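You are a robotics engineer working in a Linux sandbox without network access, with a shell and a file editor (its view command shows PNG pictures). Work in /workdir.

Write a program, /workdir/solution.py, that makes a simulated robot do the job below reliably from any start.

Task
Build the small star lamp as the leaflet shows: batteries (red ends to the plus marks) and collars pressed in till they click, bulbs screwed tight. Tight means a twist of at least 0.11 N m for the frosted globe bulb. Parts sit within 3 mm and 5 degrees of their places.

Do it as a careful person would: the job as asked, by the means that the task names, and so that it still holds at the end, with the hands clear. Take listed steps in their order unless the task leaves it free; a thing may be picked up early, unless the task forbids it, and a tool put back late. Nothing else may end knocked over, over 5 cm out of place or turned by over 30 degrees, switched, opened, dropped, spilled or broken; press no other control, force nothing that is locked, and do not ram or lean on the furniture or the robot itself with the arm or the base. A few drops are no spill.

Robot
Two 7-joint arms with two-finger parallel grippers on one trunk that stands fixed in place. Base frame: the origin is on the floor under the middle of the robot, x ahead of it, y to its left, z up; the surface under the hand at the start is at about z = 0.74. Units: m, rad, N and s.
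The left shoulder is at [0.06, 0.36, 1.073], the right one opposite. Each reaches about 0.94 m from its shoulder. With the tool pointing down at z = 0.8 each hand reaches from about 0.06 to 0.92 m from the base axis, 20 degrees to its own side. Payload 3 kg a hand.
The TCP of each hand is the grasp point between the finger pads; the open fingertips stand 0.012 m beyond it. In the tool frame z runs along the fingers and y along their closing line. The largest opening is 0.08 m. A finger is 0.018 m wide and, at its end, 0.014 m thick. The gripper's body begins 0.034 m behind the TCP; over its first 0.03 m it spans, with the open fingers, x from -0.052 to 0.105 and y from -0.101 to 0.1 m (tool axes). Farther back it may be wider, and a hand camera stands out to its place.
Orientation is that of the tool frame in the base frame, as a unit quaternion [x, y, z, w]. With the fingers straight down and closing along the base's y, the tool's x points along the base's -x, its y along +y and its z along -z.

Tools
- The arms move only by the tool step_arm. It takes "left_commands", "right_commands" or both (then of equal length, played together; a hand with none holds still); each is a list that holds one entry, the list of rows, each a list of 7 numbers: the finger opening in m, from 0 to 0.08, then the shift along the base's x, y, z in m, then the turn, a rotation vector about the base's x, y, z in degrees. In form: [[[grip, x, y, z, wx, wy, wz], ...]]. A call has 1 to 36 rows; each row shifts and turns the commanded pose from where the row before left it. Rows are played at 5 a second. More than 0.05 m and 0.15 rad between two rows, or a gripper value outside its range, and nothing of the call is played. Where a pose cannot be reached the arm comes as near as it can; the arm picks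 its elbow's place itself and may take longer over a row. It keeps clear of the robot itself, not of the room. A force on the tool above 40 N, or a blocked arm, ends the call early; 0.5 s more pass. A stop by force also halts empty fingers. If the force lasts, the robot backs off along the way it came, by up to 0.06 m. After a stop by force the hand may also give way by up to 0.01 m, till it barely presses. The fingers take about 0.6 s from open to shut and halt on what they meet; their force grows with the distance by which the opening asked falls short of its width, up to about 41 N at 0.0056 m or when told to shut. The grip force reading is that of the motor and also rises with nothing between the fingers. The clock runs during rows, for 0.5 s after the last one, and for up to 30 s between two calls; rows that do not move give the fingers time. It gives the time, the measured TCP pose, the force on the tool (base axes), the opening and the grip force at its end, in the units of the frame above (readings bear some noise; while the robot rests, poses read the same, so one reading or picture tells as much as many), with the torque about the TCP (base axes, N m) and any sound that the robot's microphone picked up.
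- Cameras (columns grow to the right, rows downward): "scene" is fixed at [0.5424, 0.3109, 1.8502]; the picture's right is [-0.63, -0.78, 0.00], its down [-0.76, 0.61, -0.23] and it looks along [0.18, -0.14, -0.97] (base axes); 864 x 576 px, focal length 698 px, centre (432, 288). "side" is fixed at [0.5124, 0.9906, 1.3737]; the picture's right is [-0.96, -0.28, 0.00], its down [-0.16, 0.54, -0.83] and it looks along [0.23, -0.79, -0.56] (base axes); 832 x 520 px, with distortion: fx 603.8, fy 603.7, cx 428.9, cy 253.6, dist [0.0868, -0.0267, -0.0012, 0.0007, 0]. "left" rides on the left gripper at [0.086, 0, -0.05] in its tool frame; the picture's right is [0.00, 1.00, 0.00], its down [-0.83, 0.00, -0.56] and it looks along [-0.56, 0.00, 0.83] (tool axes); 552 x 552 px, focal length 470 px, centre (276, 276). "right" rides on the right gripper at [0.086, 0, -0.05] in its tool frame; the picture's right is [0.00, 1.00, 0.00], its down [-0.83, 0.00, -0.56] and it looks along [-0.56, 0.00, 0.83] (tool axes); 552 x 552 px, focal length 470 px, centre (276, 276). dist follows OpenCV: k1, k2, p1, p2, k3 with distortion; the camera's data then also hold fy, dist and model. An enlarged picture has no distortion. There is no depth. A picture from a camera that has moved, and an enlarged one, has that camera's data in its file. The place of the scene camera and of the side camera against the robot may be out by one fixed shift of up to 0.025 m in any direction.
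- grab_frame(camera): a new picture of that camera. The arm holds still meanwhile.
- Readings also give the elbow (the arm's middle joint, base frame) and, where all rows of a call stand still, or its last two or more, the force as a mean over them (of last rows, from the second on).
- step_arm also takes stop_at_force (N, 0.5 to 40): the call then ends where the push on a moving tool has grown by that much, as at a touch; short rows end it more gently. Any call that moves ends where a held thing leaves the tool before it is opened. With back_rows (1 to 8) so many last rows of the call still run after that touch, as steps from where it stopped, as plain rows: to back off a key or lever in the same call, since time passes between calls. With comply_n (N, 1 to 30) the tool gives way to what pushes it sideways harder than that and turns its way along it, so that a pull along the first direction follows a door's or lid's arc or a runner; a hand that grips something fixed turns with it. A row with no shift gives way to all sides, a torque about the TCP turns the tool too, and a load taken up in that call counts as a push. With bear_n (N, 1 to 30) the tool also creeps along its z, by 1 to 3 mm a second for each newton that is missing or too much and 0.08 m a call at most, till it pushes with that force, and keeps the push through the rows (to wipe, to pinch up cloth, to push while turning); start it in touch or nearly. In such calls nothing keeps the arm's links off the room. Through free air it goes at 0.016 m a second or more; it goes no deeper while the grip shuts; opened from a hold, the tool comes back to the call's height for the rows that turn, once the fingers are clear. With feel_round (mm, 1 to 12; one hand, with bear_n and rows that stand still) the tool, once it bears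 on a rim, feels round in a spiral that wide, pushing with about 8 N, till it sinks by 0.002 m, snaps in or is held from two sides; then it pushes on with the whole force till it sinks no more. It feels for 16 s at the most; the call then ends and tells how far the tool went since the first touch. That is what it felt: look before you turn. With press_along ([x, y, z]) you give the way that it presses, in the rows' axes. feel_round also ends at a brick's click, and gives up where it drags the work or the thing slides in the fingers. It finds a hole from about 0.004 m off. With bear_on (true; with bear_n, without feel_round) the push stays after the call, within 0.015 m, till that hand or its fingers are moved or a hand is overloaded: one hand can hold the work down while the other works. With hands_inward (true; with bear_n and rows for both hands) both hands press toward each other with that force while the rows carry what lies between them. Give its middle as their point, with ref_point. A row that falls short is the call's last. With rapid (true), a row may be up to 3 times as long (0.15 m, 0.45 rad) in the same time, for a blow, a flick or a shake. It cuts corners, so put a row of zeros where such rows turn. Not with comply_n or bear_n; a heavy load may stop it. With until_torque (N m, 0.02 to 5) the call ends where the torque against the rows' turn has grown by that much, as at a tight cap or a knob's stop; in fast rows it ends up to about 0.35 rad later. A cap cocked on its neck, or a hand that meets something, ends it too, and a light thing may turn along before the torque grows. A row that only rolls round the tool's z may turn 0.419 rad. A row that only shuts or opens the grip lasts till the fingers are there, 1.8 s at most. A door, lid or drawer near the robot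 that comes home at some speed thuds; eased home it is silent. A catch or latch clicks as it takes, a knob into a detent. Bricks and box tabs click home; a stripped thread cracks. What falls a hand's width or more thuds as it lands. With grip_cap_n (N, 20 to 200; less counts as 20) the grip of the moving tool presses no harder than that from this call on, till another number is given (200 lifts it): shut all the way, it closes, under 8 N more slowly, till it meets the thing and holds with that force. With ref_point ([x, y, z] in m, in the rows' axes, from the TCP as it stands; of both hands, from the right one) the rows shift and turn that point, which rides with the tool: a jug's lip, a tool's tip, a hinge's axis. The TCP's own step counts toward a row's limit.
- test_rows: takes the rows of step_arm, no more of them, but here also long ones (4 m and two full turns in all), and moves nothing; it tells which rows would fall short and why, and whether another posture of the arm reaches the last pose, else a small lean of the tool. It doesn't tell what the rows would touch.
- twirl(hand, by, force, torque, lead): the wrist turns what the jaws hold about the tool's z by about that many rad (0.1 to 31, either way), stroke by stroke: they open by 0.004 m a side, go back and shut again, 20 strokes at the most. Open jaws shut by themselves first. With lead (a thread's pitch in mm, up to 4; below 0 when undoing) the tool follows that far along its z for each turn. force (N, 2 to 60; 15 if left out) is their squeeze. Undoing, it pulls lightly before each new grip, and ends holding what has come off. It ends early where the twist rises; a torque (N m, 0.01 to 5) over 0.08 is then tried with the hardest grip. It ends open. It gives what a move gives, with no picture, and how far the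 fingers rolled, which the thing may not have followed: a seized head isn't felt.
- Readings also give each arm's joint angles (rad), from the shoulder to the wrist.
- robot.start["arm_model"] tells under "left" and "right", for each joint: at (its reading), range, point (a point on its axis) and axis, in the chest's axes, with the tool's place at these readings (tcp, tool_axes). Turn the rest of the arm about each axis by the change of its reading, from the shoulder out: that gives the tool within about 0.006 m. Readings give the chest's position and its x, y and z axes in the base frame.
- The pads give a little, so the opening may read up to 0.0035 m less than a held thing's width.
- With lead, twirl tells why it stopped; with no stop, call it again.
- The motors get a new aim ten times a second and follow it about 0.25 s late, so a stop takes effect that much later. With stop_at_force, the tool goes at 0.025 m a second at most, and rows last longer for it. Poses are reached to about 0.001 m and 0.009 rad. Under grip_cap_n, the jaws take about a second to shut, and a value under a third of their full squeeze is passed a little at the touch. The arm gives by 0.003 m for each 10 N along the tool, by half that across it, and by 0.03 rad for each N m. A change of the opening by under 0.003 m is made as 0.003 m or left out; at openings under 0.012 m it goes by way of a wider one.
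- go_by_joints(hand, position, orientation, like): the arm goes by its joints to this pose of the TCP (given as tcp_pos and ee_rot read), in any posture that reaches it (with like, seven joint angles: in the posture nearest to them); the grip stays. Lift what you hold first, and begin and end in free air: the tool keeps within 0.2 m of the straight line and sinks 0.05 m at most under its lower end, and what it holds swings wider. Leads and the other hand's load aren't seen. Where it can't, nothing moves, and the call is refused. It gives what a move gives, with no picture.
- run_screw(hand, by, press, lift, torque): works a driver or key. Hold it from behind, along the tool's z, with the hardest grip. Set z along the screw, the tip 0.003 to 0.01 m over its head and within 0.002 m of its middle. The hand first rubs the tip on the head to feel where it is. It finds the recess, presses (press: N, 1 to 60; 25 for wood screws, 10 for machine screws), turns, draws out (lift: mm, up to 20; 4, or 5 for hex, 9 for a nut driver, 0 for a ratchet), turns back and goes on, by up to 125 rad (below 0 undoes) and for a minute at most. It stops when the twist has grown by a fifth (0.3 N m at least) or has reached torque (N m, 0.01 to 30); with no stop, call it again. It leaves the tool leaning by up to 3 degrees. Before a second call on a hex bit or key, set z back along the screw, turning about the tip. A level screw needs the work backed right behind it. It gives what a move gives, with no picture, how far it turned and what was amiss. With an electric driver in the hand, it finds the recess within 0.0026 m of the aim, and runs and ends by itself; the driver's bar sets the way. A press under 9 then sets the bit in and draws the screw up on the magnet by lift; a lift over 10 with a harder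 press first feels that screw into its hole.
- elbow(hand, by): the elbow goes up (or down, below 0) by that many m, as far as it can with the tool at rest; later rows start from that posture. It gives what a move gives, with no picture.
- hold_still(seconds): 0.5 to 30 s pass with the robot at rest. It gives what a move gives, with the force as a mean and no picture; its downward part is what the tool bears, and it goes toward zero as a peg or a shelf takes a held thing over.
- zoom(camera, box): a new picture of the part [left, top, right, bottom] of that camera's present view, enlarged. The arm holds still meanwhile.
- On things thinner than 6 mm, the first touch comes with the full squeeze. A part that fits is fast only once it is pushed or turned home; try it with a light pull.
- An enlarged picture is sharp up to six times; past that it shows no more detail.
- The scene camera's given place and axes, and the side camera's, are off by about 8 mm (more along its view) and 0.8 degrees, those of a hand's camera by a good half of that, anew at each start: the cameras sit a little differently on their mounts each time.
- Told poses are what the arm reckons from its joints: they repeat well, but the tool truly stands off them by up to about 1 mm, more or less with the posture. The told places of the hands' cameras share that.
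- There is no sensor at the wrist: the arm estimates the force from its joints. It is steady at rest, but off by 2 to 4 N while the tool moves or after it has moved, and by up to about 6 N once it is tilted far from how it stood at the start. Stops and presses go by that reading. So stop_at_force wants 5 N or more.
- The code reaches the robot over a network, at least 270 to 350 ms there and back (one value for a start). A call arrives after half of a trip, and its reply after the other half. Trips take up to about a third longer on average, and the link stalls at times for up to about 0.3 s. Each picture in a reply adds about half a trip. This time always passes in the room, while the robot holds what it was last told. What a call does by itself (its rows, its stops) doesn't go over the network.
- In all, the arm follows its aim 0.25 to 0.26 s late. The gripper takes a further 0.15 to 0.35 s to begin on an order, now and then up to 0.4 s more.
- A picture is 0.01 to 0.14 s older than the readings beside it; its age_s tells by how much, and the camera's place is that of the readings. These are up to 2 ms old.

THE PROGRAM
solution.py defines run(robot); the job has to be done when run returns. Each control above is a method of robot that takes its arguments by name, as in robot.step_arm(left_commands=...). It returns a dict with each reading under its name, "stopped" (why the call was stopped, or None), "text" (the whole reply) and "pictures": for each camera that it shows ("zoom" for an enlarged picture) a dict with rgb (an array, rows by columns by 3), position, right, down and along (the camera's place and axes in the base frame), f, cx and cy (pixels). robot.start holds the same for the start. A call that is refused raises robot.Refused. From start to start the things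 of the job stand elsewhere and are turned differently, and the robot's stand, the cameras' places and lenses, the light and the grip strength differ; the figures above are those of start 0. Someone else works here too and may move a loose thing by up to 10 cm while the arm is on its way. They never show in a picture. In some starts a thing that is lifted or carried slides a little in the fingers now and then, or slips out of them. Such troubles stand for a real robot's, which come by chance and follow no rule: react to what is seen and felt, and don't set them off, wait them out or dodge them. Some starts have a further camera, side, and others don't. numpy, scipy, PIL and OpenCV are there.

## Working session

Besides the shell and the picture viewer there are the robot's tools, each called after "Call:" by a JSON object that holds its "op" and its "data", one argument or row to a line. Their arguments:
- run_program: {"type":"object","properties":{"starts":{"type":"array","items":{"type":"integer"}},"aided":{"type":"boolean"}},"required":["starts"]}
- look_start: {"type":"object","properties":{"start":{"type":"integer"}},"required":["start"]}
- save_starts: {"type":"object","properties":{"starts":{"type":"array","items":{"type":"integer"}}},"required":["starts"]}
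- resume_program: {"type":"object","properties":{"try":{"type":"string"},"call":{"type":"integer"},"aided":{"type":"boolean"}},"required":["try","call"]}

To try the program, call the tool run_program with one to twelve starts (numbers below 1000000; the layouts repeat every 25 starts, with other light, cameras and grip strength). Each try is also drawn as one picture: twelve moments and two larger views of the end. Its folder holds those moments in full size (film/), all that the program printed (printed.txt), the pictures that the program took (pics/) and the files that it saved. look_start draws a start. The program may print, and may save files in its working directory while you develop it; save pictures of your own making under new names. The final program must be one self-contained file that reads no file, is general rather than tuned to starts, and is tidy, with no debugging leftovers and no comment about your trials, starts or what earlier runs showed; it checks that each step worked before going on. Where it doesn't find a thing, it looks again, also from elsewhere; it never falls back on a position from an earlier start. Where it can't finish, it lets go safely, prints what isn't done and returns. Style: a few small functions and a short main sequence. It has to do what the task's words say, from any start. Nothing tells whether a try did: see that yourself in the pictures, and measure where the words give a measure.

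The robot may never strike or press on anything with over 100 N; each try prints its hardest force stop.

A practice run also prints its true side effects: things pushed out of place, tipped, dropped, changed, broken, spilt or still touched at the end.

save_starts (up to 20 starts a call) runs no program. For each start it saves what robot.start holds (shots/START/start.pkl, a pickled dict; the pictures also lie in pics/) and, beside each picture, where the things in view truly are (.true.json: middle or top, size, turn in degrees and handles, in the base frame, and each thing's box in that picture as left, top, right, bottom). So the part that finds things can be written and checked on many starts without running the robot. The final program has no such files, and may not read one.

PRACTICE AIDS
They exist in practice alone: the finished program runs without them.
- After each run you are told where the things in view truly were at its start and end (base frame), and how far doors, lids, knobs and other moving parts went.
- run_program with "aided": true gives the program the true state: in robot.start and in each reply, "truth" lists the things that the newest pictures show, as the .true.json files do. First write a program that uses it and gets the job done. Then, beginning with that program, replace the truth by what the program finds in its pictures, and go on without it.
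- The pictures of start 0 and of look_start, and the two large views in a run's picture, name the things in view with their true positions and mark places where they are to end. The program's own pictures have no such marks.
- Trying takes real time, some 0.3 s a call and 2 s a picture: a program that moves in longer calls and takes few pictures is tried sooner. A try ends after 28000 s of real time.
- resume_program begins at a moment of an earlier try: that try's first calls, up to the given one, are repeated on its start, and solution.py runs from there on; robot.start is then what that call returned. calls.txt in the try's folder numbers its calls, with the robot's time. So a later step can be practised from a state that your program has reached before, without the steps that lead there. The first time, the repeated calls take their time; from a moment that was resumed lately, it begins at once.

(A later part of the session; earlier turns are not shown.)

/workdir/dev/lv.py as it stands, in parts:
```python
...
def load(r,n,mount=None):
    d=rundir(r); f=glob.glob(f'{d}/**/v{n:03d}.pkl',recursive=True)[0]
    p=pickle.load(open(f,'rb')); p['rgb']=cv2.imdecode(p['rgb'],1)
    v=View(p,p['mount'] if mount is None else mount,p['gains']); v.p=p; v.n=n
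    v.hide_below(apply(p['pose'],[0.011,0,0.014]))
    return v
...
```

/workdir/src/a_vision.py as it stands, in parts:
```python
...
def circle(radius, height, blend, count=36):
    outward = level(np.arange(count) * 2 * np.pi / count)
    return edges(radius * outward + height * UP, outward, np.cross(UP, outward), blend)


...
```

```bash
cd /workdir; cat src/c_job.py
```

```text
# ---------------------------------------------------------------- keeping track of the work

LOOKOUTS = [np.array([x, y, TABLE]) for x in (0.66, 0.82) for y in (-0.25, 0.0, 0.25, 0.5)]
FLAT = (10, 10, 1, 0, 0, 5)


class Job:
    def __init__(self, robot):
        self.left, self.right = Hand(robot, "left"), Hand(robot, "right")
        self.lamp = None
        self.spare = {}
        self.last_seen = {}
        for hand in (self.right, self.left):
            view = View(robot.start["pictures"][hand.side], hand.mount, hand.gains)
            for kind in (LAMP, FACE, COLLAR, BULB, BATTERY):
                self.sight(view, kind)

    def take_turn(self, hand):
        """Clears the other hand out of this one's way."""
        (self.right if hand is self.left else self.left).park()
        return hand

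    def sight(self, view, kind):
        """The poses of the loose things of a kind that the view shows."""
        found, large = [], kind in (LAMP, FACE)
        for guess in spot(view, kind, TABLE + kind.rest, 0.25 if large else 0.45)[:7]:
            pose, merit = refine(view, kind.shape, guess, (10, 10, 5 * large, 0, 0, 8 * (len(kind.yaws) > 1)))
            if merit > (0.52 if kind is COLLAR else 0.62) and abs(pose[2, 3] - guess[2, 3]) < 0.02 and all(apart(pose[:3, 3], p[:3, 3]) > 0.02 for p in found):
                found.append(pose)
        if self.lamp is not None and kind is not LAMP:
            found = [pose for pose in found if apart(pose[:3, 3], self.lamp[:3, 3]) > 0.085]
        if found:
            self.last_seen[kind.name] = np.mean([pose[:3, 3] for pose in found], 0)
        return found

    def search(self, hand, kind):
        """Looks over the table, first where the kind was last seen, till it finds one or more."""
        first = self.last_seen.get(kind.name, LOOKOUTS[1])
        for point in [first] + sorted(LOOKOUTS, key=lambda point: apart(point, first)):
            if apart(point, hand.shoulder) < 0.95:
                found = self.sight(hand.look_at(point, 0.36), kind)
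                if found:
                    return found
        raise Setback(f"no {kind.name} is to be seen")

    def update_lamp(self, pose):
        """Takes this pose for the lamp, numbering its five like points as before."""
        if self.lamp is not None:
            change = yaw_of(pose) - yaw_of(self.lamp)
            pose = pose @ frame(turn=(wrapped(change, 72 * DEG) - change) * UP)
        self.lamp = frame([*pose[:2, 3], TABLE], yaw_of(pose) * UP)
        self.last_seen[LAMP.name] = self.lamp[:3, 3]

    def track_lamp(self, view):
        """Measures the lamp anew; tells whether it is about where it was."""
        pose, merit = refine(view, lamp_shape, self.lamp, (5, 5, 0.3, 0, 0, 3), 5 * MM)
        if merit > 0.5:
            self.update_lamp(pose)
        return merit > 0.5

    def find_lamp(self, hand):
        self.update_lamp(self.search(hand, LAMP)[0])

    def watch(self, hand):
        """Sets the hand aside where its camera overlooks the lamp."""
        return self.track_lamp(hand.look_at(self.lamp[:3, 3] + 0.03 * UP, 0.42, 0, 26))

    def socket(self, index, height=0.0):
        return apply(self.lamp, SOCKETS[index] + height * UP)


def calibrate(job, hand):
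    """Finds how the hand's camera sits on its mount, from views of the lamp from three sides."""
    job.take_turn(hand)
    views, sightings = [], []
    for heading, distance in ((60, 0.33), (-40, 0.26), (-140, 0.2)) if hand is job.left else ((180, 0.26), (90, 0.2), (0, 0.33)):
        known = job.last_seen.get(LAMP.name)
        view = hand.look_at(known + 0.03 * UP, distance, heading * DEG) if known is not None else None
        found = job.sight(view, LAMP) if view else []
        if not found:
            job.find_lamp(hand)
            raise Setback("the pan was not where it had been seen")
        job.update_lamp(found[0])
        views.append(view)
        sightings.append(np.linalg.inv(view.camera) @ refine(view, lamp_shape, job.lamp, (20, 20, 20, 3, 3, 5))[0])

    def unpack(x):
        return frame(x[:3], x[3:6]), job.lamp @ frame((*x[6:8], 0), x[8] * UP)

    def errors(x):
        mount, lamp = unpack(x)
        return np.concatenate([weighed(np.linalg.inv(lamp) @ view.told @ mount @ seen, 0.3 * MM, 0.12 * DEG)
                               for view, seen in zip(views, sightings)] + [weighed(mount, 4 * MM, 0.4 * DEG)])

    fit = least_squares(errors, np.zeros(9), x_scale=0.01)
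    if abs(fit.fun).max() > 5:
        raise Setback("the views of the pan disagree")
    hand.mount, lamp = unpack(fit.x)
    job.update_lamp(lamp)
    return views


def find_plus_side(job, hand, views):
    """Numbers the lamp's points so that its plus marks lie where PLUS_MARKS has them."""
    turns = [job.lamp @ frame(turn=angle * UP) for angle in FIFTHS]
    votes = [sum(view.sample(view.red > 0.4, view.project(apply(lamp, PLUS_MARKS), view.told @ hand.mount)).sum()
                 for view in views) for lamp in turns]
    if max(votes) < 1.5:
        raise Setback("the plus marks are not to be seen")
    job.lamp = turns[np.argmax(votes)]


# ---------------------------------------------------------------- taking a part and setting it on the lamp

Hold = namedtuple("Hold", "above opening width release")
HOLDS = {"battery": Hold(9.5 * MM, 0.03, 0.013, 0.0165), "face": Hold(19.5 * MM, 0.045, 0.0233, 0.04),
         "collar": Hold(10.5 * MM, 0.043, 0.0293, 0.04), "bulb": Hold(0, 0.046, 0.0328, 0.046)}


def look_closely(job, hand, kind, part, grip_on):
    """Goes to just short of the grip on the part, till two looks agree on where it lies."""
    hand.grip = HOLDS[kind.name].opening
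    for _ in range(4):
        hand.travel(backed(grip_on(part), 0.07))
        view, expected = hand.look(), part[:3, 3]
        part = min(job.sight(view, kind), key=lambda pose: apart(pose[:3, 3], expected), default=None)
        if part is not None and apart(part[:3, 3], expected) < 4 * MM:
            return view, part
        job.spare[kind.name] = []
        if part is None:
            break
    raise Setback(f"the {kind.name} is no longer where it was")


def next_spare(job, hand, kind, order):
    if not job.spare.get(kind.name):
        job.spare[kind.name] = job.search(hand, kind)
    job.spare[kind.name].sort(key=lambda pose: order(pose[:3, 3]))
    return job.spare[kind.name].pop(0)


def grasp(hand, kind, part, grip):
    """Closes the fingers on the part and lifts it; returns its pose in the tool's frame."""
    hold = HOLDS[kind.name]
    hand.reach(backed(grip, 0.02))
    if hand.move(grip, pace=0.01):
        raise Setback(f"the fingers met something beside the {kind.name}")
    hand.jaws(0.0)
    view = hand.look()
    if abs(hand.opening - hold.width) > 2.5 * MM:
        hand.jaws(hold.opening)
        raise Setback(f"the fingers missed the {kind.name}")
    pose, merit = refine(view.whole(), kind.shape, part, (2, 2, 0, 0, 0, 2 * (kind is FACE)), 2.5 * MM)
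    return np.linalg.inv(hand.pose) @ (pose if merit > 0.35 else part)


def check_hold(hand, kind, held, view):
    """The part's pose in the fingers as the view shows it."""
    if abs(hand.opening - HOLDS[kind.name].width) > 4 * MM:
        raise Setback(f"the {kind.name} slipped out of the fingers")
    pose, merit = refine(view.whole(), kind.shape, hand.pose @ held, (0, 2, 5, 0, 0, 2 * (kind is FACE)), 4 * MM)
    slid = merit > 0.35 and np.linalg.norm((pose - hand.pose @ held)[:3, 3]) > 1.5 * MM
    return np.linalg.inv(hand.pose) @ pose if slid else held


def line_up(job, hand, kind, held, seat, lift):
    """Brings the held part to that far above its seat on the lamp, measuring both on the way."""
    def hover():
        return shifted(job.lamp @ seat @ np.linalg.inv(held), lift * UP)

    for _ in range(3):
        hand.travel(backed(hover(), 0.04), TABLE + (0.145 if kind is BULB else 0.095))
        view = hand.look()
        held = check_hold(hand, kind, held, view)
        view = job.right.look() if kind is FACE else view
        view.hide(kind, hand.pose @ held)
        if job.track_lamp(view):
            break
        job.find_lamp(job.take_turn(job.right) if kind is FACE else hand)
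        if kind is FACE:
            job.watch(job.right)
    else:
        raise Setback("the lamp can't be made out")
    hand.reach(hover())
    held = check_hold(hand, kind, held, hand.look())
    hand.move(hover())
    return held


def set_down(job, hand, kind, held, seat, lift, slack, depth):
    """Lowers the held part till it rests no more than slack above its seat."""
    for _ in range(4):
        held = line_up(job, hand, kind, held, seat, lift)
        hand.sink(depth, 8)
        gap = (hand.pose @ held)[2, 3] - (job.lamp @ seat)[2, 3]
        if gap < slack:
            return held
        hand.rise(lift)
    raise Setback(f"the {kind.name} won't go into its place")


def press_home(hand, clicks, forces):
    """Presses down with rising force till a click more than that count is heard."""
    for force in forces:
        if hand.clicks == clicks:
            hand.sink(0.025, force)
    return hand.clicks > clicks


def pitch_for(hand, stops, pitches):
    """The first pitch with which the hand reaches all of these (position, heading) stops."""
    for pitch in np.array(pitches) * DEG:
        if all(hand.can_reach(hand.aimed(position, heading, pitch)) for position, heading in stops):
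            return pitch
    return pitches[-1] * DEG


# ---------------------------------------------------------------- the leaflet's steps

def find_pan(job):
    find_plus_side(job, job.left, calibrate(job, job.left))


def fit_battery(job, index):
    hand, hold = job.take_turn(job.left), HOLDS["battery"]
    seat = frame(SLOTS[index], -90 * DEG * UP)

    def grip_on(part):
        stops = [(pose[:3, 3] + hold.above * UP, yaw_of(pose) - hand.bearing(pose[:3, 3])) for pose in (part, job.lamp @ seat)]
        return hand.aimed(*stops[0], pitch_for(hand, stops, range(0, -21, -2)))

    part = next_spare(job, hand, BATTERY, lambda point: -point[0])
    part = look_closely(job, hand, BATTERY, part, grip_on)[1]
    held = grasp(hand, BATTERY, part, grip_on(part))
    clicks = hand.clicks
    set_down(job, hand, BATTERY, held, seat, 16 * MM, 8 * MM, 11 * MM)
    clicked = press_home(hand, clicks, (22,))
    hand.sink(4 * MM, 12)
    hand.jaws(hold.release)
    hand.rise(0.05)
    if not clicked:
        raise Setback("the battery did not click")


def lay_face(job):
    hand, hold = job.left, HOLDS["face"]
    job.watch(job.take_turn(job.right))

    def squared(pose):
        """Of the five like poses, the one that suits the wrist."""
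        off = yaw_of(pose) - hand.bearing(pose[:3, 3]) + 20 * DEG
        return pose @ frame(turn=(wrapped(off, 72 * DEG) - off) * UP)

    def grip_on(part):
        stops = [(pose[:3, 3] + hold.above * UP, yaw_of(pose) - hand.bearing(pose[:3, 3])) for pose in (part, job.lamp @ seat)]
        return hand.aimed(*stops[0], pitch_for(hand, stops, range(0, -21, -2)))

    seat = shifted(np.linalg.inv(job.lamp) @ squared(job.lamp), FACE_SEAT * UP)
    part = squared(next_spare(job, hand, FACE, lambda point: 0))
    hand.grip = hold.opening
    found = job.sight(hand.look_at(part[:3, 3], 0.25, yaw_of(part) - hand.bearing(part[:3, 3])), FACE)
    if not found:
        raise Setback("the face is no longer where it was")
    part = squared(frame([*found[0][:2, 3], TABLE], yaw_of(found[0]) * UP))
    hand.travel(backed(grip_on(part), 0.05))
    held = grasp(hand, FACE, part, grip_on(part))
    set_down(job, hand, FACE, held, seat, 22 * MM, 2.5 * MM, 25 * MM)
    hand.jaws(hold.release)
    hand.rise(0.05)


BETWEEN_ARMS = np.array([0.69, 0.12, TABLE])


def draw_near(job):
    """Slides the lamp by the face's knob to where both hands reach all of its sockets."""
    if apart(job.lamp[:3, 3], BETWEEN_ARMS) < 0.015:
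        return
    hand, hold = job.take_turn(job.left), HOLDS["face"]
    hand.grip = hold.opening
    if not job.track_lamp(hand.look_at(job.lamp[:3, 3] + 0.03 * UP, 0.22, 0)):
        job.find_lamp(hand)
    knob = job.lamp[:3, 3] + (FACE_SEAT + hold.above) * UP
    grip = hand.aimed(knob, 0, pitch_for(hand, [(knob, 0)], range(0, -21, -2)))
    hand.travel(backed(grip, 0.04))
    grasp(hand, FACE, job.lamp, grip)
    way = BETWEEN_ARMS - job.lamp[:3, 3]
    hand.move(shifted(grip, way * [1, 0, 0]), shifted(grip, way), pace=0.015)
    job.update_lamp(shifted(job.lamp, (hand.pose - grip)[:3, 3]))
    hand.jaws(hold.release)
    hand.rise(0.05)


def roomy_heading(hand, view, centre, opening):
    """The heading at which the open fingers stand on bare table on both sides of the centre."""
    bare = (abs(view.yellow - 0.5) < 0.09) & (view.red < 0.35)
    pads = np.array([[x, side * (opening / 2 + y), 0] for x in np.linspace(-14, 14, 5) * MM
                     for y in np.linspace(2, 19, 5) * MM for side in (-1, 1)])

    def crowding(heading):
        spots = apply(frame([*centre[:2], TABLE], (hand.bearing(centre) + heading) * UP), pads)
        pixels = [view.project(spots + height * UP) for height in (0, 12 * MM)]
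        return np.minimum(*[view.sample(~bare & view.clear, at) for at in pixels]).mean() + 0.02 * abs(heading - hand.heading)

    return min(np.arange(90, 201, 10) * DEG, key=crowding)


def fit_collar(job, index):
    hold = HOLDS["collar"]
    if not job.right.can_reach(job.right.aimed(job.socket(index, SOCKET_TOP), job.right.heading, 26 * DEG)):
        draw_near(job)
    hand = job.take_turn(job.right)
    part = next_spare(job, hand, COLLAR, lambda point: -point[1])
    pitch = pitch_for(hand, [(point, hand.heading) for point in (part[:3, 3], job.socket(index, SOCKET_TOP))], range(16, 33))
    view, part = look_closely(job, hand, COLLAR, part, lambda part: hand.aimed(part[:3, 3] + hold.above * UP, hand.heading, pitch))
    heading = roomy_heading(hand, view, part[:3, 3], hold.opening)
    part = frame(part[:3, 3], (hand.bearing(part[:3, 3]) + heading) * UP)
    held = grasp(hand, COLLAR, part, hand.aimed(part[:3, 3] + hold.above * UP, heading, pitch))
    seat = frame(SOCKETS[index] + 37 * MM * UP, (hand.bearing(job.socket(index)) + hand.heading - yaw_of(job.lamp)) * UP)
    clicks = hand.clicks
    held = set_down(job, hand, COLLAR, held, seat, 19 * MM, 10 * MM, 13 * MM)
    top = job.socket(index, 50 * MM)
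    hand.jaws(hold.release)
    if hand.clicks == clicks:
        hand.reach(hand.aimed(top + 4 * MM * UP, hand.heading, pitch) @ frame((7.5 * MM, 0, -12 * MM)))
        hand.jaws(0.023)
    clicked = press_home(hand, clicks, (25, 38, 40))
    hand.rise(0.04)
    if not clicked:
        raise Setback("the collar did not click")


LOOSE_BULB, TIGHT_BULB, THREAD = 75.5 * MM, 66.8 * MM, 2.82 * MM


def bulb_height(job, view, index):
    """How high the middle of the bulb in that socket stands over the table; None where there is none."""
    for height in (LOOSE_BULB, TIGHT_BULB):
        pose, merit = refine(view, globe_shape, frame(job.socket(index, height)), (3, 3, 5, 0, 0, 0), 5 * MM)
        if merit > 0.55 and apart(pose[:3, 3], job.socket(index)) < 4 * MM:
            return pose[2, 3] - TABLE
    return None


def stand_bulb(job, index):
    hand = job.take_turn(job.right)
    part = next_spare(job, hand, BULB, lambda point: apart(point, hand.shoulder))
    pitch = pitch_for(hand, [(point, hand.heading) for point in (part[:3, 3], job.socket(index, LOOSE_BULB))], range(10, 41))
    part = look_closely(job, hand, BULB, part, lambda part: hand.aimed(part[:3, 3], hand.heading, pitch))[1]
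    part = frame(part[:3, 3], (hand.bearing(part[:3, 3]) + hand.heading) * UP)
    held = grasp(hand, BULB, part, hand.aimed(part[:3, 3], hand.heading, pitch))
    seat = frame(SOCKETS[index] + LOOSE_BULB * UP, (hand.bearing(job.socket(index)) + hand.heading - yaw_of(job.lamp)) * UP)
    set_down(job, hand, BULB, held, seat, 12 * MM, 2.5 * MM, 15 * MM)
    hand.jaws(HOLDS["bulb"].release)
    hand.reach(backed(hand.pose, 0.065))
    if bulb_height(job, hand.look(), index) is None:
        raise Setback("the bulb does not stand in its socket")


def twist(hand, angle, step, **options):
    """Turns the hand clockwise about its axis, following the thread; returns how far it got and why it stopped."""
    count, before = int(np.ceil(angle / step)), hand.parts_of(hand.pose)[3]
    stopped = hand.play([np.array([0, 0, -THREAD / (2 * np.pi), 0, 0, -1]) * angle / count] * count, **options)
    return before - hand.parts_of(hand.pose)[3], stopped


def screw_down(hand, expected):
    """Turns the bulb between the open fingers, stroke by stroke, till it resists."""
    turned, room = 0.0, 300 * DEG
    hand.jaws(0.0)
    while turned < expected + 200 * DEG:
        if room < 30 * DEG:
            back, opened = np.array([0, 0, 0, 0, 0, (300 * DEG - room) / 13]), HOLDS["bulb"].opening
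            hand.jaws(opened)
            hand.play([back] * 13)
            hand.jaws(0.0)
            room = 300 * DEG
        free = expected - turned - 70 * DEG
        angle, step = (free, 23 * DEG) if free > 15 * DEG else (60 * DEG, 5 * DEG)
        done, stopped = twist(hand, min(angle, room - 8 * DEG), step, until_torque=0.3)
        if stopped:
            done += twist(hand, 4 * DEG, 2 * DEG)[0]
        turned, room = turned + done, room - done
        if hand.torque > 0.42:
            break
    hand.jaws(HOLDS["bulb"].opening)


def tighten_bulb(job, index):
    """Screws the bulb down till the whole lamp turns with it, which takes well over the twist asked for."""
    hand = job.take_turn(job.left)
    hand.grip = HOLDS["bulb"].opening
    hand.travel(hand.aimed(job.socket(index, LOOSE_BULB + 0.06), 105 * DEG))
    view = hand.look()
    if not job.track_lamp(view):
        job.find_lamp(hand)
        raise Setback("the lamp is no longer where it was")
    height, yaw = bulb_height(job, view, index), yaw_of(job.lamp)
    if height is None:
        raise Setback("the socket holds no bulb")
    hand.reach(hand.aimed(job.socket(index, height), 105 * DEG))
    screw_down(hand, (height - TIGHT_BULB) / THREAD * 2 * np.pi)
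    hand.rise(0.075)
    view = hand.look()
    pivot = frame(job.socket(index))
    job.lamp = pivot @ frame(turn=-7 * DEG * UP) @ np.linalg.inv(pivot) @ job.lamp
    if not job.track_lamp(view):
        job.find_lamp(hand)
    height = bulb_height(job, view, index)
    if wrapped(yaw - yaw_of(job.lamp)) < 2.5 * DEG or height is None or height > TIGHT_BULB + 1.5 * MM:
        raise Setback("the bulb is not tight yet")


def attempt(job, step, *arguments):
    for _ in range(4):
        try:
            return step(job, *arguments)
        except Setback as setback:
            print(f"{step.__name__}: {setback}")
    raise Setback(f"{step.__name__} failed")


def by_distance(job, hand):
    return sorted(range(5), key=lambda index: apart(job.socket(index), hand.shoulder))


def run(robot):
    job = Job(robot)
    try:
        attempt(job, find_pan)
        for index in range(2):
            attempt(job, fit_battery, index)
        attempt(job, calibrate, job.right)
        attempt(job, lay_face)
        for index in by_distance(job, job.right):
            attempt(job, fit_collar, index)
        attempt(job, draw_near)
        for index in by_distance(job, job.right)[::-1]:
            attempt(job, stand_bulb, index)
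        for index in range(5):
            attempt(job, tighten_bulb, index)
    except Setback as setback:
        print("Not finished:", setback)
    job.left.park()
```

View /workdir/start0/pics/000_scene.png

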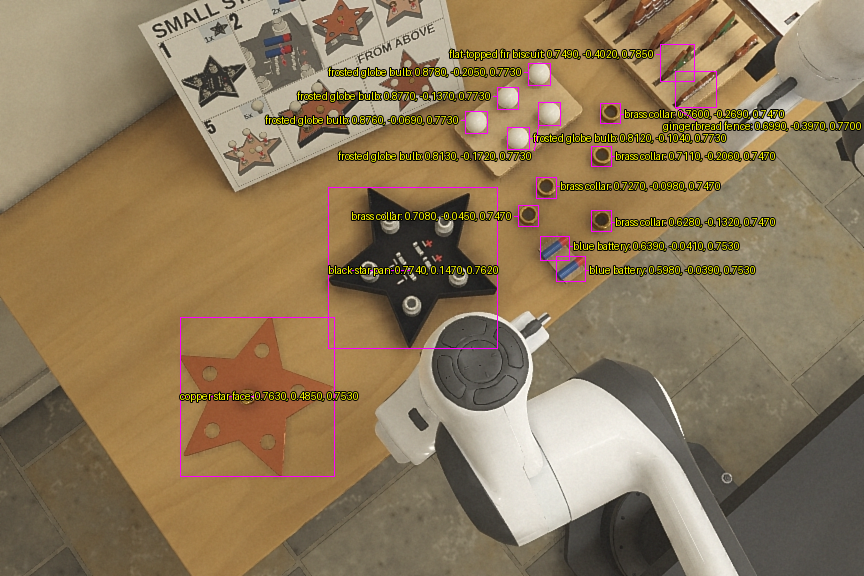

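```bash
cd /workdir; cat dev/x1.py; cat dev/lv.py; ls shots; cut -c1-220 runs/019_start0/printed.txt | head -90
```

```text
def run(robot):
    robot=_Robot(robot); job=Job(robot); _S['job']=job
    job.left.park(); h=job.right
    def rows_to(a,b,n):
        return [np.r_[(b-a)[:3,3], turn_of(b[:3,:3]@a[:3,:3].T)]/n]*n
    def go(b,n):
        nonlocal aim
        h.play(rows_to(aim,b,n)); aim=b
    def err(tag):
        told=h.told.copy(); p=robot.grab_frame(camera='right')['pictures']['right']; cam=View(p,np.eye(4),np.ones(3)).told@np.linalg.inv(CAMERA)
        print(tag,'cam',((cam-aim)[:3,3]*1000).round(2),np.degrees(turn_of(cam@np.linalg.inv(aim))).round(2),'read',((told-aim)[:3,3]*1000).round(2))
    h.travel(h.aimed(job.socket(3,0.12),h.heading,16*DEG)); h.look(); aim=h.pose.copy()
    for i,pitch in ((3,16),(4,20),(2,28),(3,16)):
        T=h.aimed(job.socket(i,0.07),h.heading,pitch*DEG)
        go(backed(T,0.04),6); err(f'{i} back')
        go(shifted(T,0.006*UP),2); err(f'{i} diag')
        go(T,2); err(f'{i} down6')
        go(shifted(T,-0.004*UP),2); err(f'{i} down4')
        go(shifted(T,-0.008*UP),2); err(f'{i} down4')
    h.jaws(0.0)
    knob=job.lamp[:3,3]+0.052*UP
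    for pitch in (25,):
      for ratio in (0,0.2,0.4):
        h.reach(h.aimed(knob+0.004*UP,h.heading,pitch*DEG)@frame((7.5*MM,0,-12*MM))); h.look()
        d=-UP-ratio*level(np.array(h.bearing(knob))); u=level(np.array(h.bearing(knob))); p0=h.pose[:3,3].copy()
        for k in range(5):
            h.play([np.r_[d*0.003,0,0,0]]*2); f=np.array(_S['last']['right_ft_force'])
            print('ratio',ratio,'cmd',6*(k+1),'dz %.1f du %.1f'%((h.pose[2,3]-p0[2])*1000,(h.pose[:3,3]-p0)@u*1000),'Fz %.1f Fu %.1f'%(f[2],f@u))
        h.play([np.r_[-d*0.01,0,0,0]]*4)
import sys, pickle, glob, os
sys.path.insert(0,'/workdir/src'); sys.path.insert(0,'/workdir/dev')
import numpy as np, cv2
_src=''.join(open(f'/workdir/src/{n}.py').read() for n in ('a_vision','b_hand','c_job'))
exec(compile(_src,'sol','exec'))
def rundir(r): 
    return r if '/' in str(r) else sorted(glob.glob(f'/workdir/runs/{int(r):03d}_*'))[0]
def load(r,n,mount=None):
    d=rundir(r); f=glob.glob(f'{d}/**/v{n:03d}.pkl',recursive=True)[0]
    p=pickle.load(open(f,'rb')); p['rgb']=cv2.imdecode(p['rgb'],1)
    v=View(p,p['mount'] if mount is None else mount,p['gains']); v.p=p; v.n=n
    v.hide_below(apply(p['pose'],[0.011,0,0.014]))
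    return v
def F(T): return f"{(T[:3,3]*1000).round(1).tolist()} {np.degrees(turn_of(T)).round(2).tolist()}".replace(', ',' ')
def pic(v,items=(),box=None,size=552,label=None):
    im=v.p['rgb'][...,::-1].copy()
    x0,y0,x1,y1=box or (0,0,552,552); s=size/(x1-x0)
    im=cv2.resize(im[y0:y1,x0:x1],None,fx=s,fy=s,interpolation=cv2.INTER_CUBIC)
    for k,(shape,pose) in enumerate(items):
        rows=shape(apply(np.linalg.inv(pose),v.camera[:3,3]))
        for u in v.project(apply(pose,rows[:,:3])):
            cv2.circle(im,(int((u[0]+.5-x0)*s*8),int((u[1]+.5-y0)*s*8)),8,[(0,255,0),(255,0,255),(0,255,255)][k%3],-1,cv2.LINE_AA,3)
    cv2.putText(im,label or f'v{v.n}',(4,16),0,0.55,(255,255,255),2)
    cv2.putText(im,label or f'v{v.n}',(4,16),0,0.55,(0,0,0),1)
    return im
def sheet(ims,name,cols=4):
    h=max(i.shape[0] for i in ims); w=max(i.shape[1] for i in ims)
    rows=(len(ims)+cols-1)//cols; S=np.zeros((rows*h,cols*w,3),np.uint8)
    for k,i in enumerate(ims): S[k//cols*h:k//cols*h+i.shape[0],k%cols*w:k%cols*w+i.shape[1]]=i
    cv2.imwrite(f'/workdir/view/{name}.png',S)
if __name__=='__main__':
    r=sys.argv[1]; size=int(sys.argv[2]); cols=int(sys.argv[3])
    sheet([pic(load(r,int(n)),size=size) for n in sys.argv[4:]],'v',cols)
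0
1
10
11
12
13
14
15
16
17
18
19
2
20
21
22
23
24
3
4
5
6
7
8
9
3 back cam [ 0.88 -0.5  -0.56] [ 0.16  0.08 -0.11] read [-0.14 -1.57 -0.25]
3 diag cam [ 0.6  -0.6  -0.97] [ 0.13  0.1  -0.09] read [ 0.09 -1.52 -0.8 ]
3 down6 cam [ 0.48 -0.55 -0.69] [ 0.16  0.1  -0.12] read [-0.11 -1.82 -0.8 ]
3 down4 cam [ 0.79 -0.66 -0.49] [ 0.15  0.09 -0.11] read [ 0.19 -1.62 -0.1 ]
3 down4 cam [ 0.81 -0.58 -0.19] [ 0.14  0.08 -0.1 ] read [ 0.29 -1.92  0.  ]
4 back cam [ 0.65 -0.1  -0.98] [ 0.02  0.12 -0.07] read [ 0.6  -1.71 -0.49]
4 diag cam [-0.3  -0.39 -0.83] [ 0.03  0.09 -0.06] read [-0.89 -1.61 -0.1 ]
4 down6 cam [ 0.3  -0.21 -0.42] [ 0.02  0.1  -0.05] read [-0.19 -1.21 -0.4 ]
4 down4 cam [ 0.39 -0.   -0.62] [ 0.02  0.09 -0.06] read [-0.09 -1.41 -0.3 ]
4 down4 cam [ 0.5  -0.3  -0.63] [ 0.03  0.09 -0.05] read [ 0.11 -1.41 -0.3 ]
2 back cam [ 0.    0.02 -0.85] [ 0.03  0.29 -0.3 ] read [-0.45 -0.58 -0.22]
2 diag cam [ 0.28 -0.28 -0.73] [ 0.02  0.3  -0.27] read [-0.58 -1.04  0.3 ]
2 down6 cam [ 0.29 -0.48 -0.52] [ 0.01  0.29 -0.28] read [-0.28 -1.34 -0.5 ]
2 down4 cam [ 0.19 -0.26 -0.33] [ 0.03  0.29 -0.27] read [-0.28 -1.44 -0.1 ]
2 down4 cam [ 0.1  -0.37 -1.14] [ 0.03  0.28 -0.27] read [-0.48 -1.24 -0.9 ]
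3 back cam [ 0.26 -0.54 -0.79] [0.42 0.03 0.06] read [-0.24 -1.07 -0.75]
3 diag cam [ 0.69  0.12 -0.79] [0.38 0.06 0.11] read [ 0.09 -0.82 -0.4 ]
3 down6 cam [ 0.48  0.07 -1.  ] [0.4  0.05 0.07] read [ 0.09 -1.22 -0.4 ]
3 down4 cam [ 0.68  0.1  -1.02] [0.41 0.04 0.07] read [ 0.29 -1.22 -0.7 ]
3 down4 cam [ 0.69  0.06 -1.21] [0.4  0.05 0.09] read [-0.11 -1.12 -0.7 ]
ratio 0 cmd 6 dz -3.5 du -0.4 Fz 3.1 Fu -1.1
ratio 0 cmd 12 dz -3.4 du 0.6 Fz 15.9 Fu -5.9
ratio 0 cmd 18 dz -3.3 du 1.3 Fz 17.1 Fu -3.3
ratio 0 cmd 24 dz -3.4 du 2.0 Fz 27.3 Fu -9.9
[ 179.8 c126]      r {} [0.7696, 0.1537, 0.8068] f [0.3, 1.2, 1.0] tq -0.02 op 0.0079 stopped in row 2 (right hand): the force on the tool passed   
ratio 0 cmd 30 dz -3.2 du 4.6 Fz 1.0 Fu 0.9
[ 184.6 c130]      r {} [0.7633, 0.1496, 0.8067] f [-0.2, 0.5, -0.7] tq 0.08 op 0.0 stopped in row 2 (right hand): the force on the tool passed   
ratio 0.2 cmd 6 dz -4.3 du -1.8 Fz -0.7 Fu 0.1
ratio 0.2 cmd 12 dz -4.3 du -1.3 Fz 6.1 Fu -0.5
ratio 0.2 cmd 18 dz -4.3 du -1.6 Fz 13.4 Fu 3.2
ratio 0.2 cmd 24 dz -4.3 du -2.3 Fz 20.5 Fu -1.9
[ 189.7 c134]      r {} [0.7636, 0.1493, 0.8066] f [-0.9, 1.1, 3.0] tq 0.05 op 0.0 stopped in row 2 (right hand): the force on the tool passed   
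ratio 0.2 cmd 30 dz -4.4 du -1.7 Fz 3.0 Fu -0.1
ratio 0.4 cmd 6 dz -3.3 du -2.3 Fz 10.3 Fu -2.9
ratio 0.4 cmd 12 dz -3.3 du -3.4 Fz 19.3 Fu -5.1
ratio 0.4 cmd 18 dz -3.2 du -4.0 Fz 18.3 Fu 3.7
ratio 0.4 cmd 24 dz -3.2 du -4.3 Fz 25.7 Fu 9.3
ratio 0.4 cmd 30 dz -3.2 du -4.6 Fz 33.8 Fu 9.8
```

```bash
cd /workdir; python3 - <<'E'
import json,glob,numpy as np,cv2
ims=[]
for s in range(25):
    T={}
    for f in glob.glob(f'shots/{s}/pics/*.true.json'):
        d=json.load(open(f)); d=d if isinstance(d,list) else d.get('things',d)
        for t in d: T[(t['name'],tuple(np.round(t['centre'],3)))]=t
    if s==0: print({k[0] for k in T}); print(list(T.values())[0])
    im=np.full((250,500,3),235,np.uint8)
    P=lambda x,y:(int((0.7-y)*400),int((1.05-x)*400))
    cv2.line(im,P(.545,.7),P(.545,-.55),(0,0,0))
    for (n,c),t in T.items():
        if 'pan' in n or 'face' in n:
            cv2.circle(im,P(*c[:2]),int(400*(.142 if 'pan' in n else .133)),(0,0,0) if 'pan' in n else (0,80,200),1)
        elif 'collar' in n: cv2.circle(im,P(*c[:2]),6,(0,160,200),-1)
        elif 'globe' in n: cv2.circle(im,P(*c[:2]),7,(150,150,150),-1)
        elif 'batt' in n: cv2.circle(im,P(*c[:2]),10,(200,0,0),-1)
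        else: cv2.circle(im,P(*c[:2]),4,(0,140,0),-1)
    cv2.circle(im,P(.69,.12),57,(0,0,255),1)
    cv2.putText(im,str(s),(5,20),0,.7,(0,0,0),2); ims.append(im[20:225,20:480] if False else cv2.resize(im,(400,200)))
cv2.imwrite('view/lay.png',np.vstack([np.hstack(ims[i:i+5]) for i in range(0,25,5)]))
E
```

```text
{'flat-topped fir biscuit', 'frosted globe bulb', 'gingerbread fence', 'blue battery', 'copper star face', 'brass collar', 'black star pan'}
{'name': 'black star pan', 'centre': [0.774, 0.147, 0.762], 'size': [0.263, 0.25, 0.045], 'yaw': -96.0, 'tilt': 0, 'foot_top_z': [0.74, 0.785], 'box': [37, 207, 309, 434]}
```

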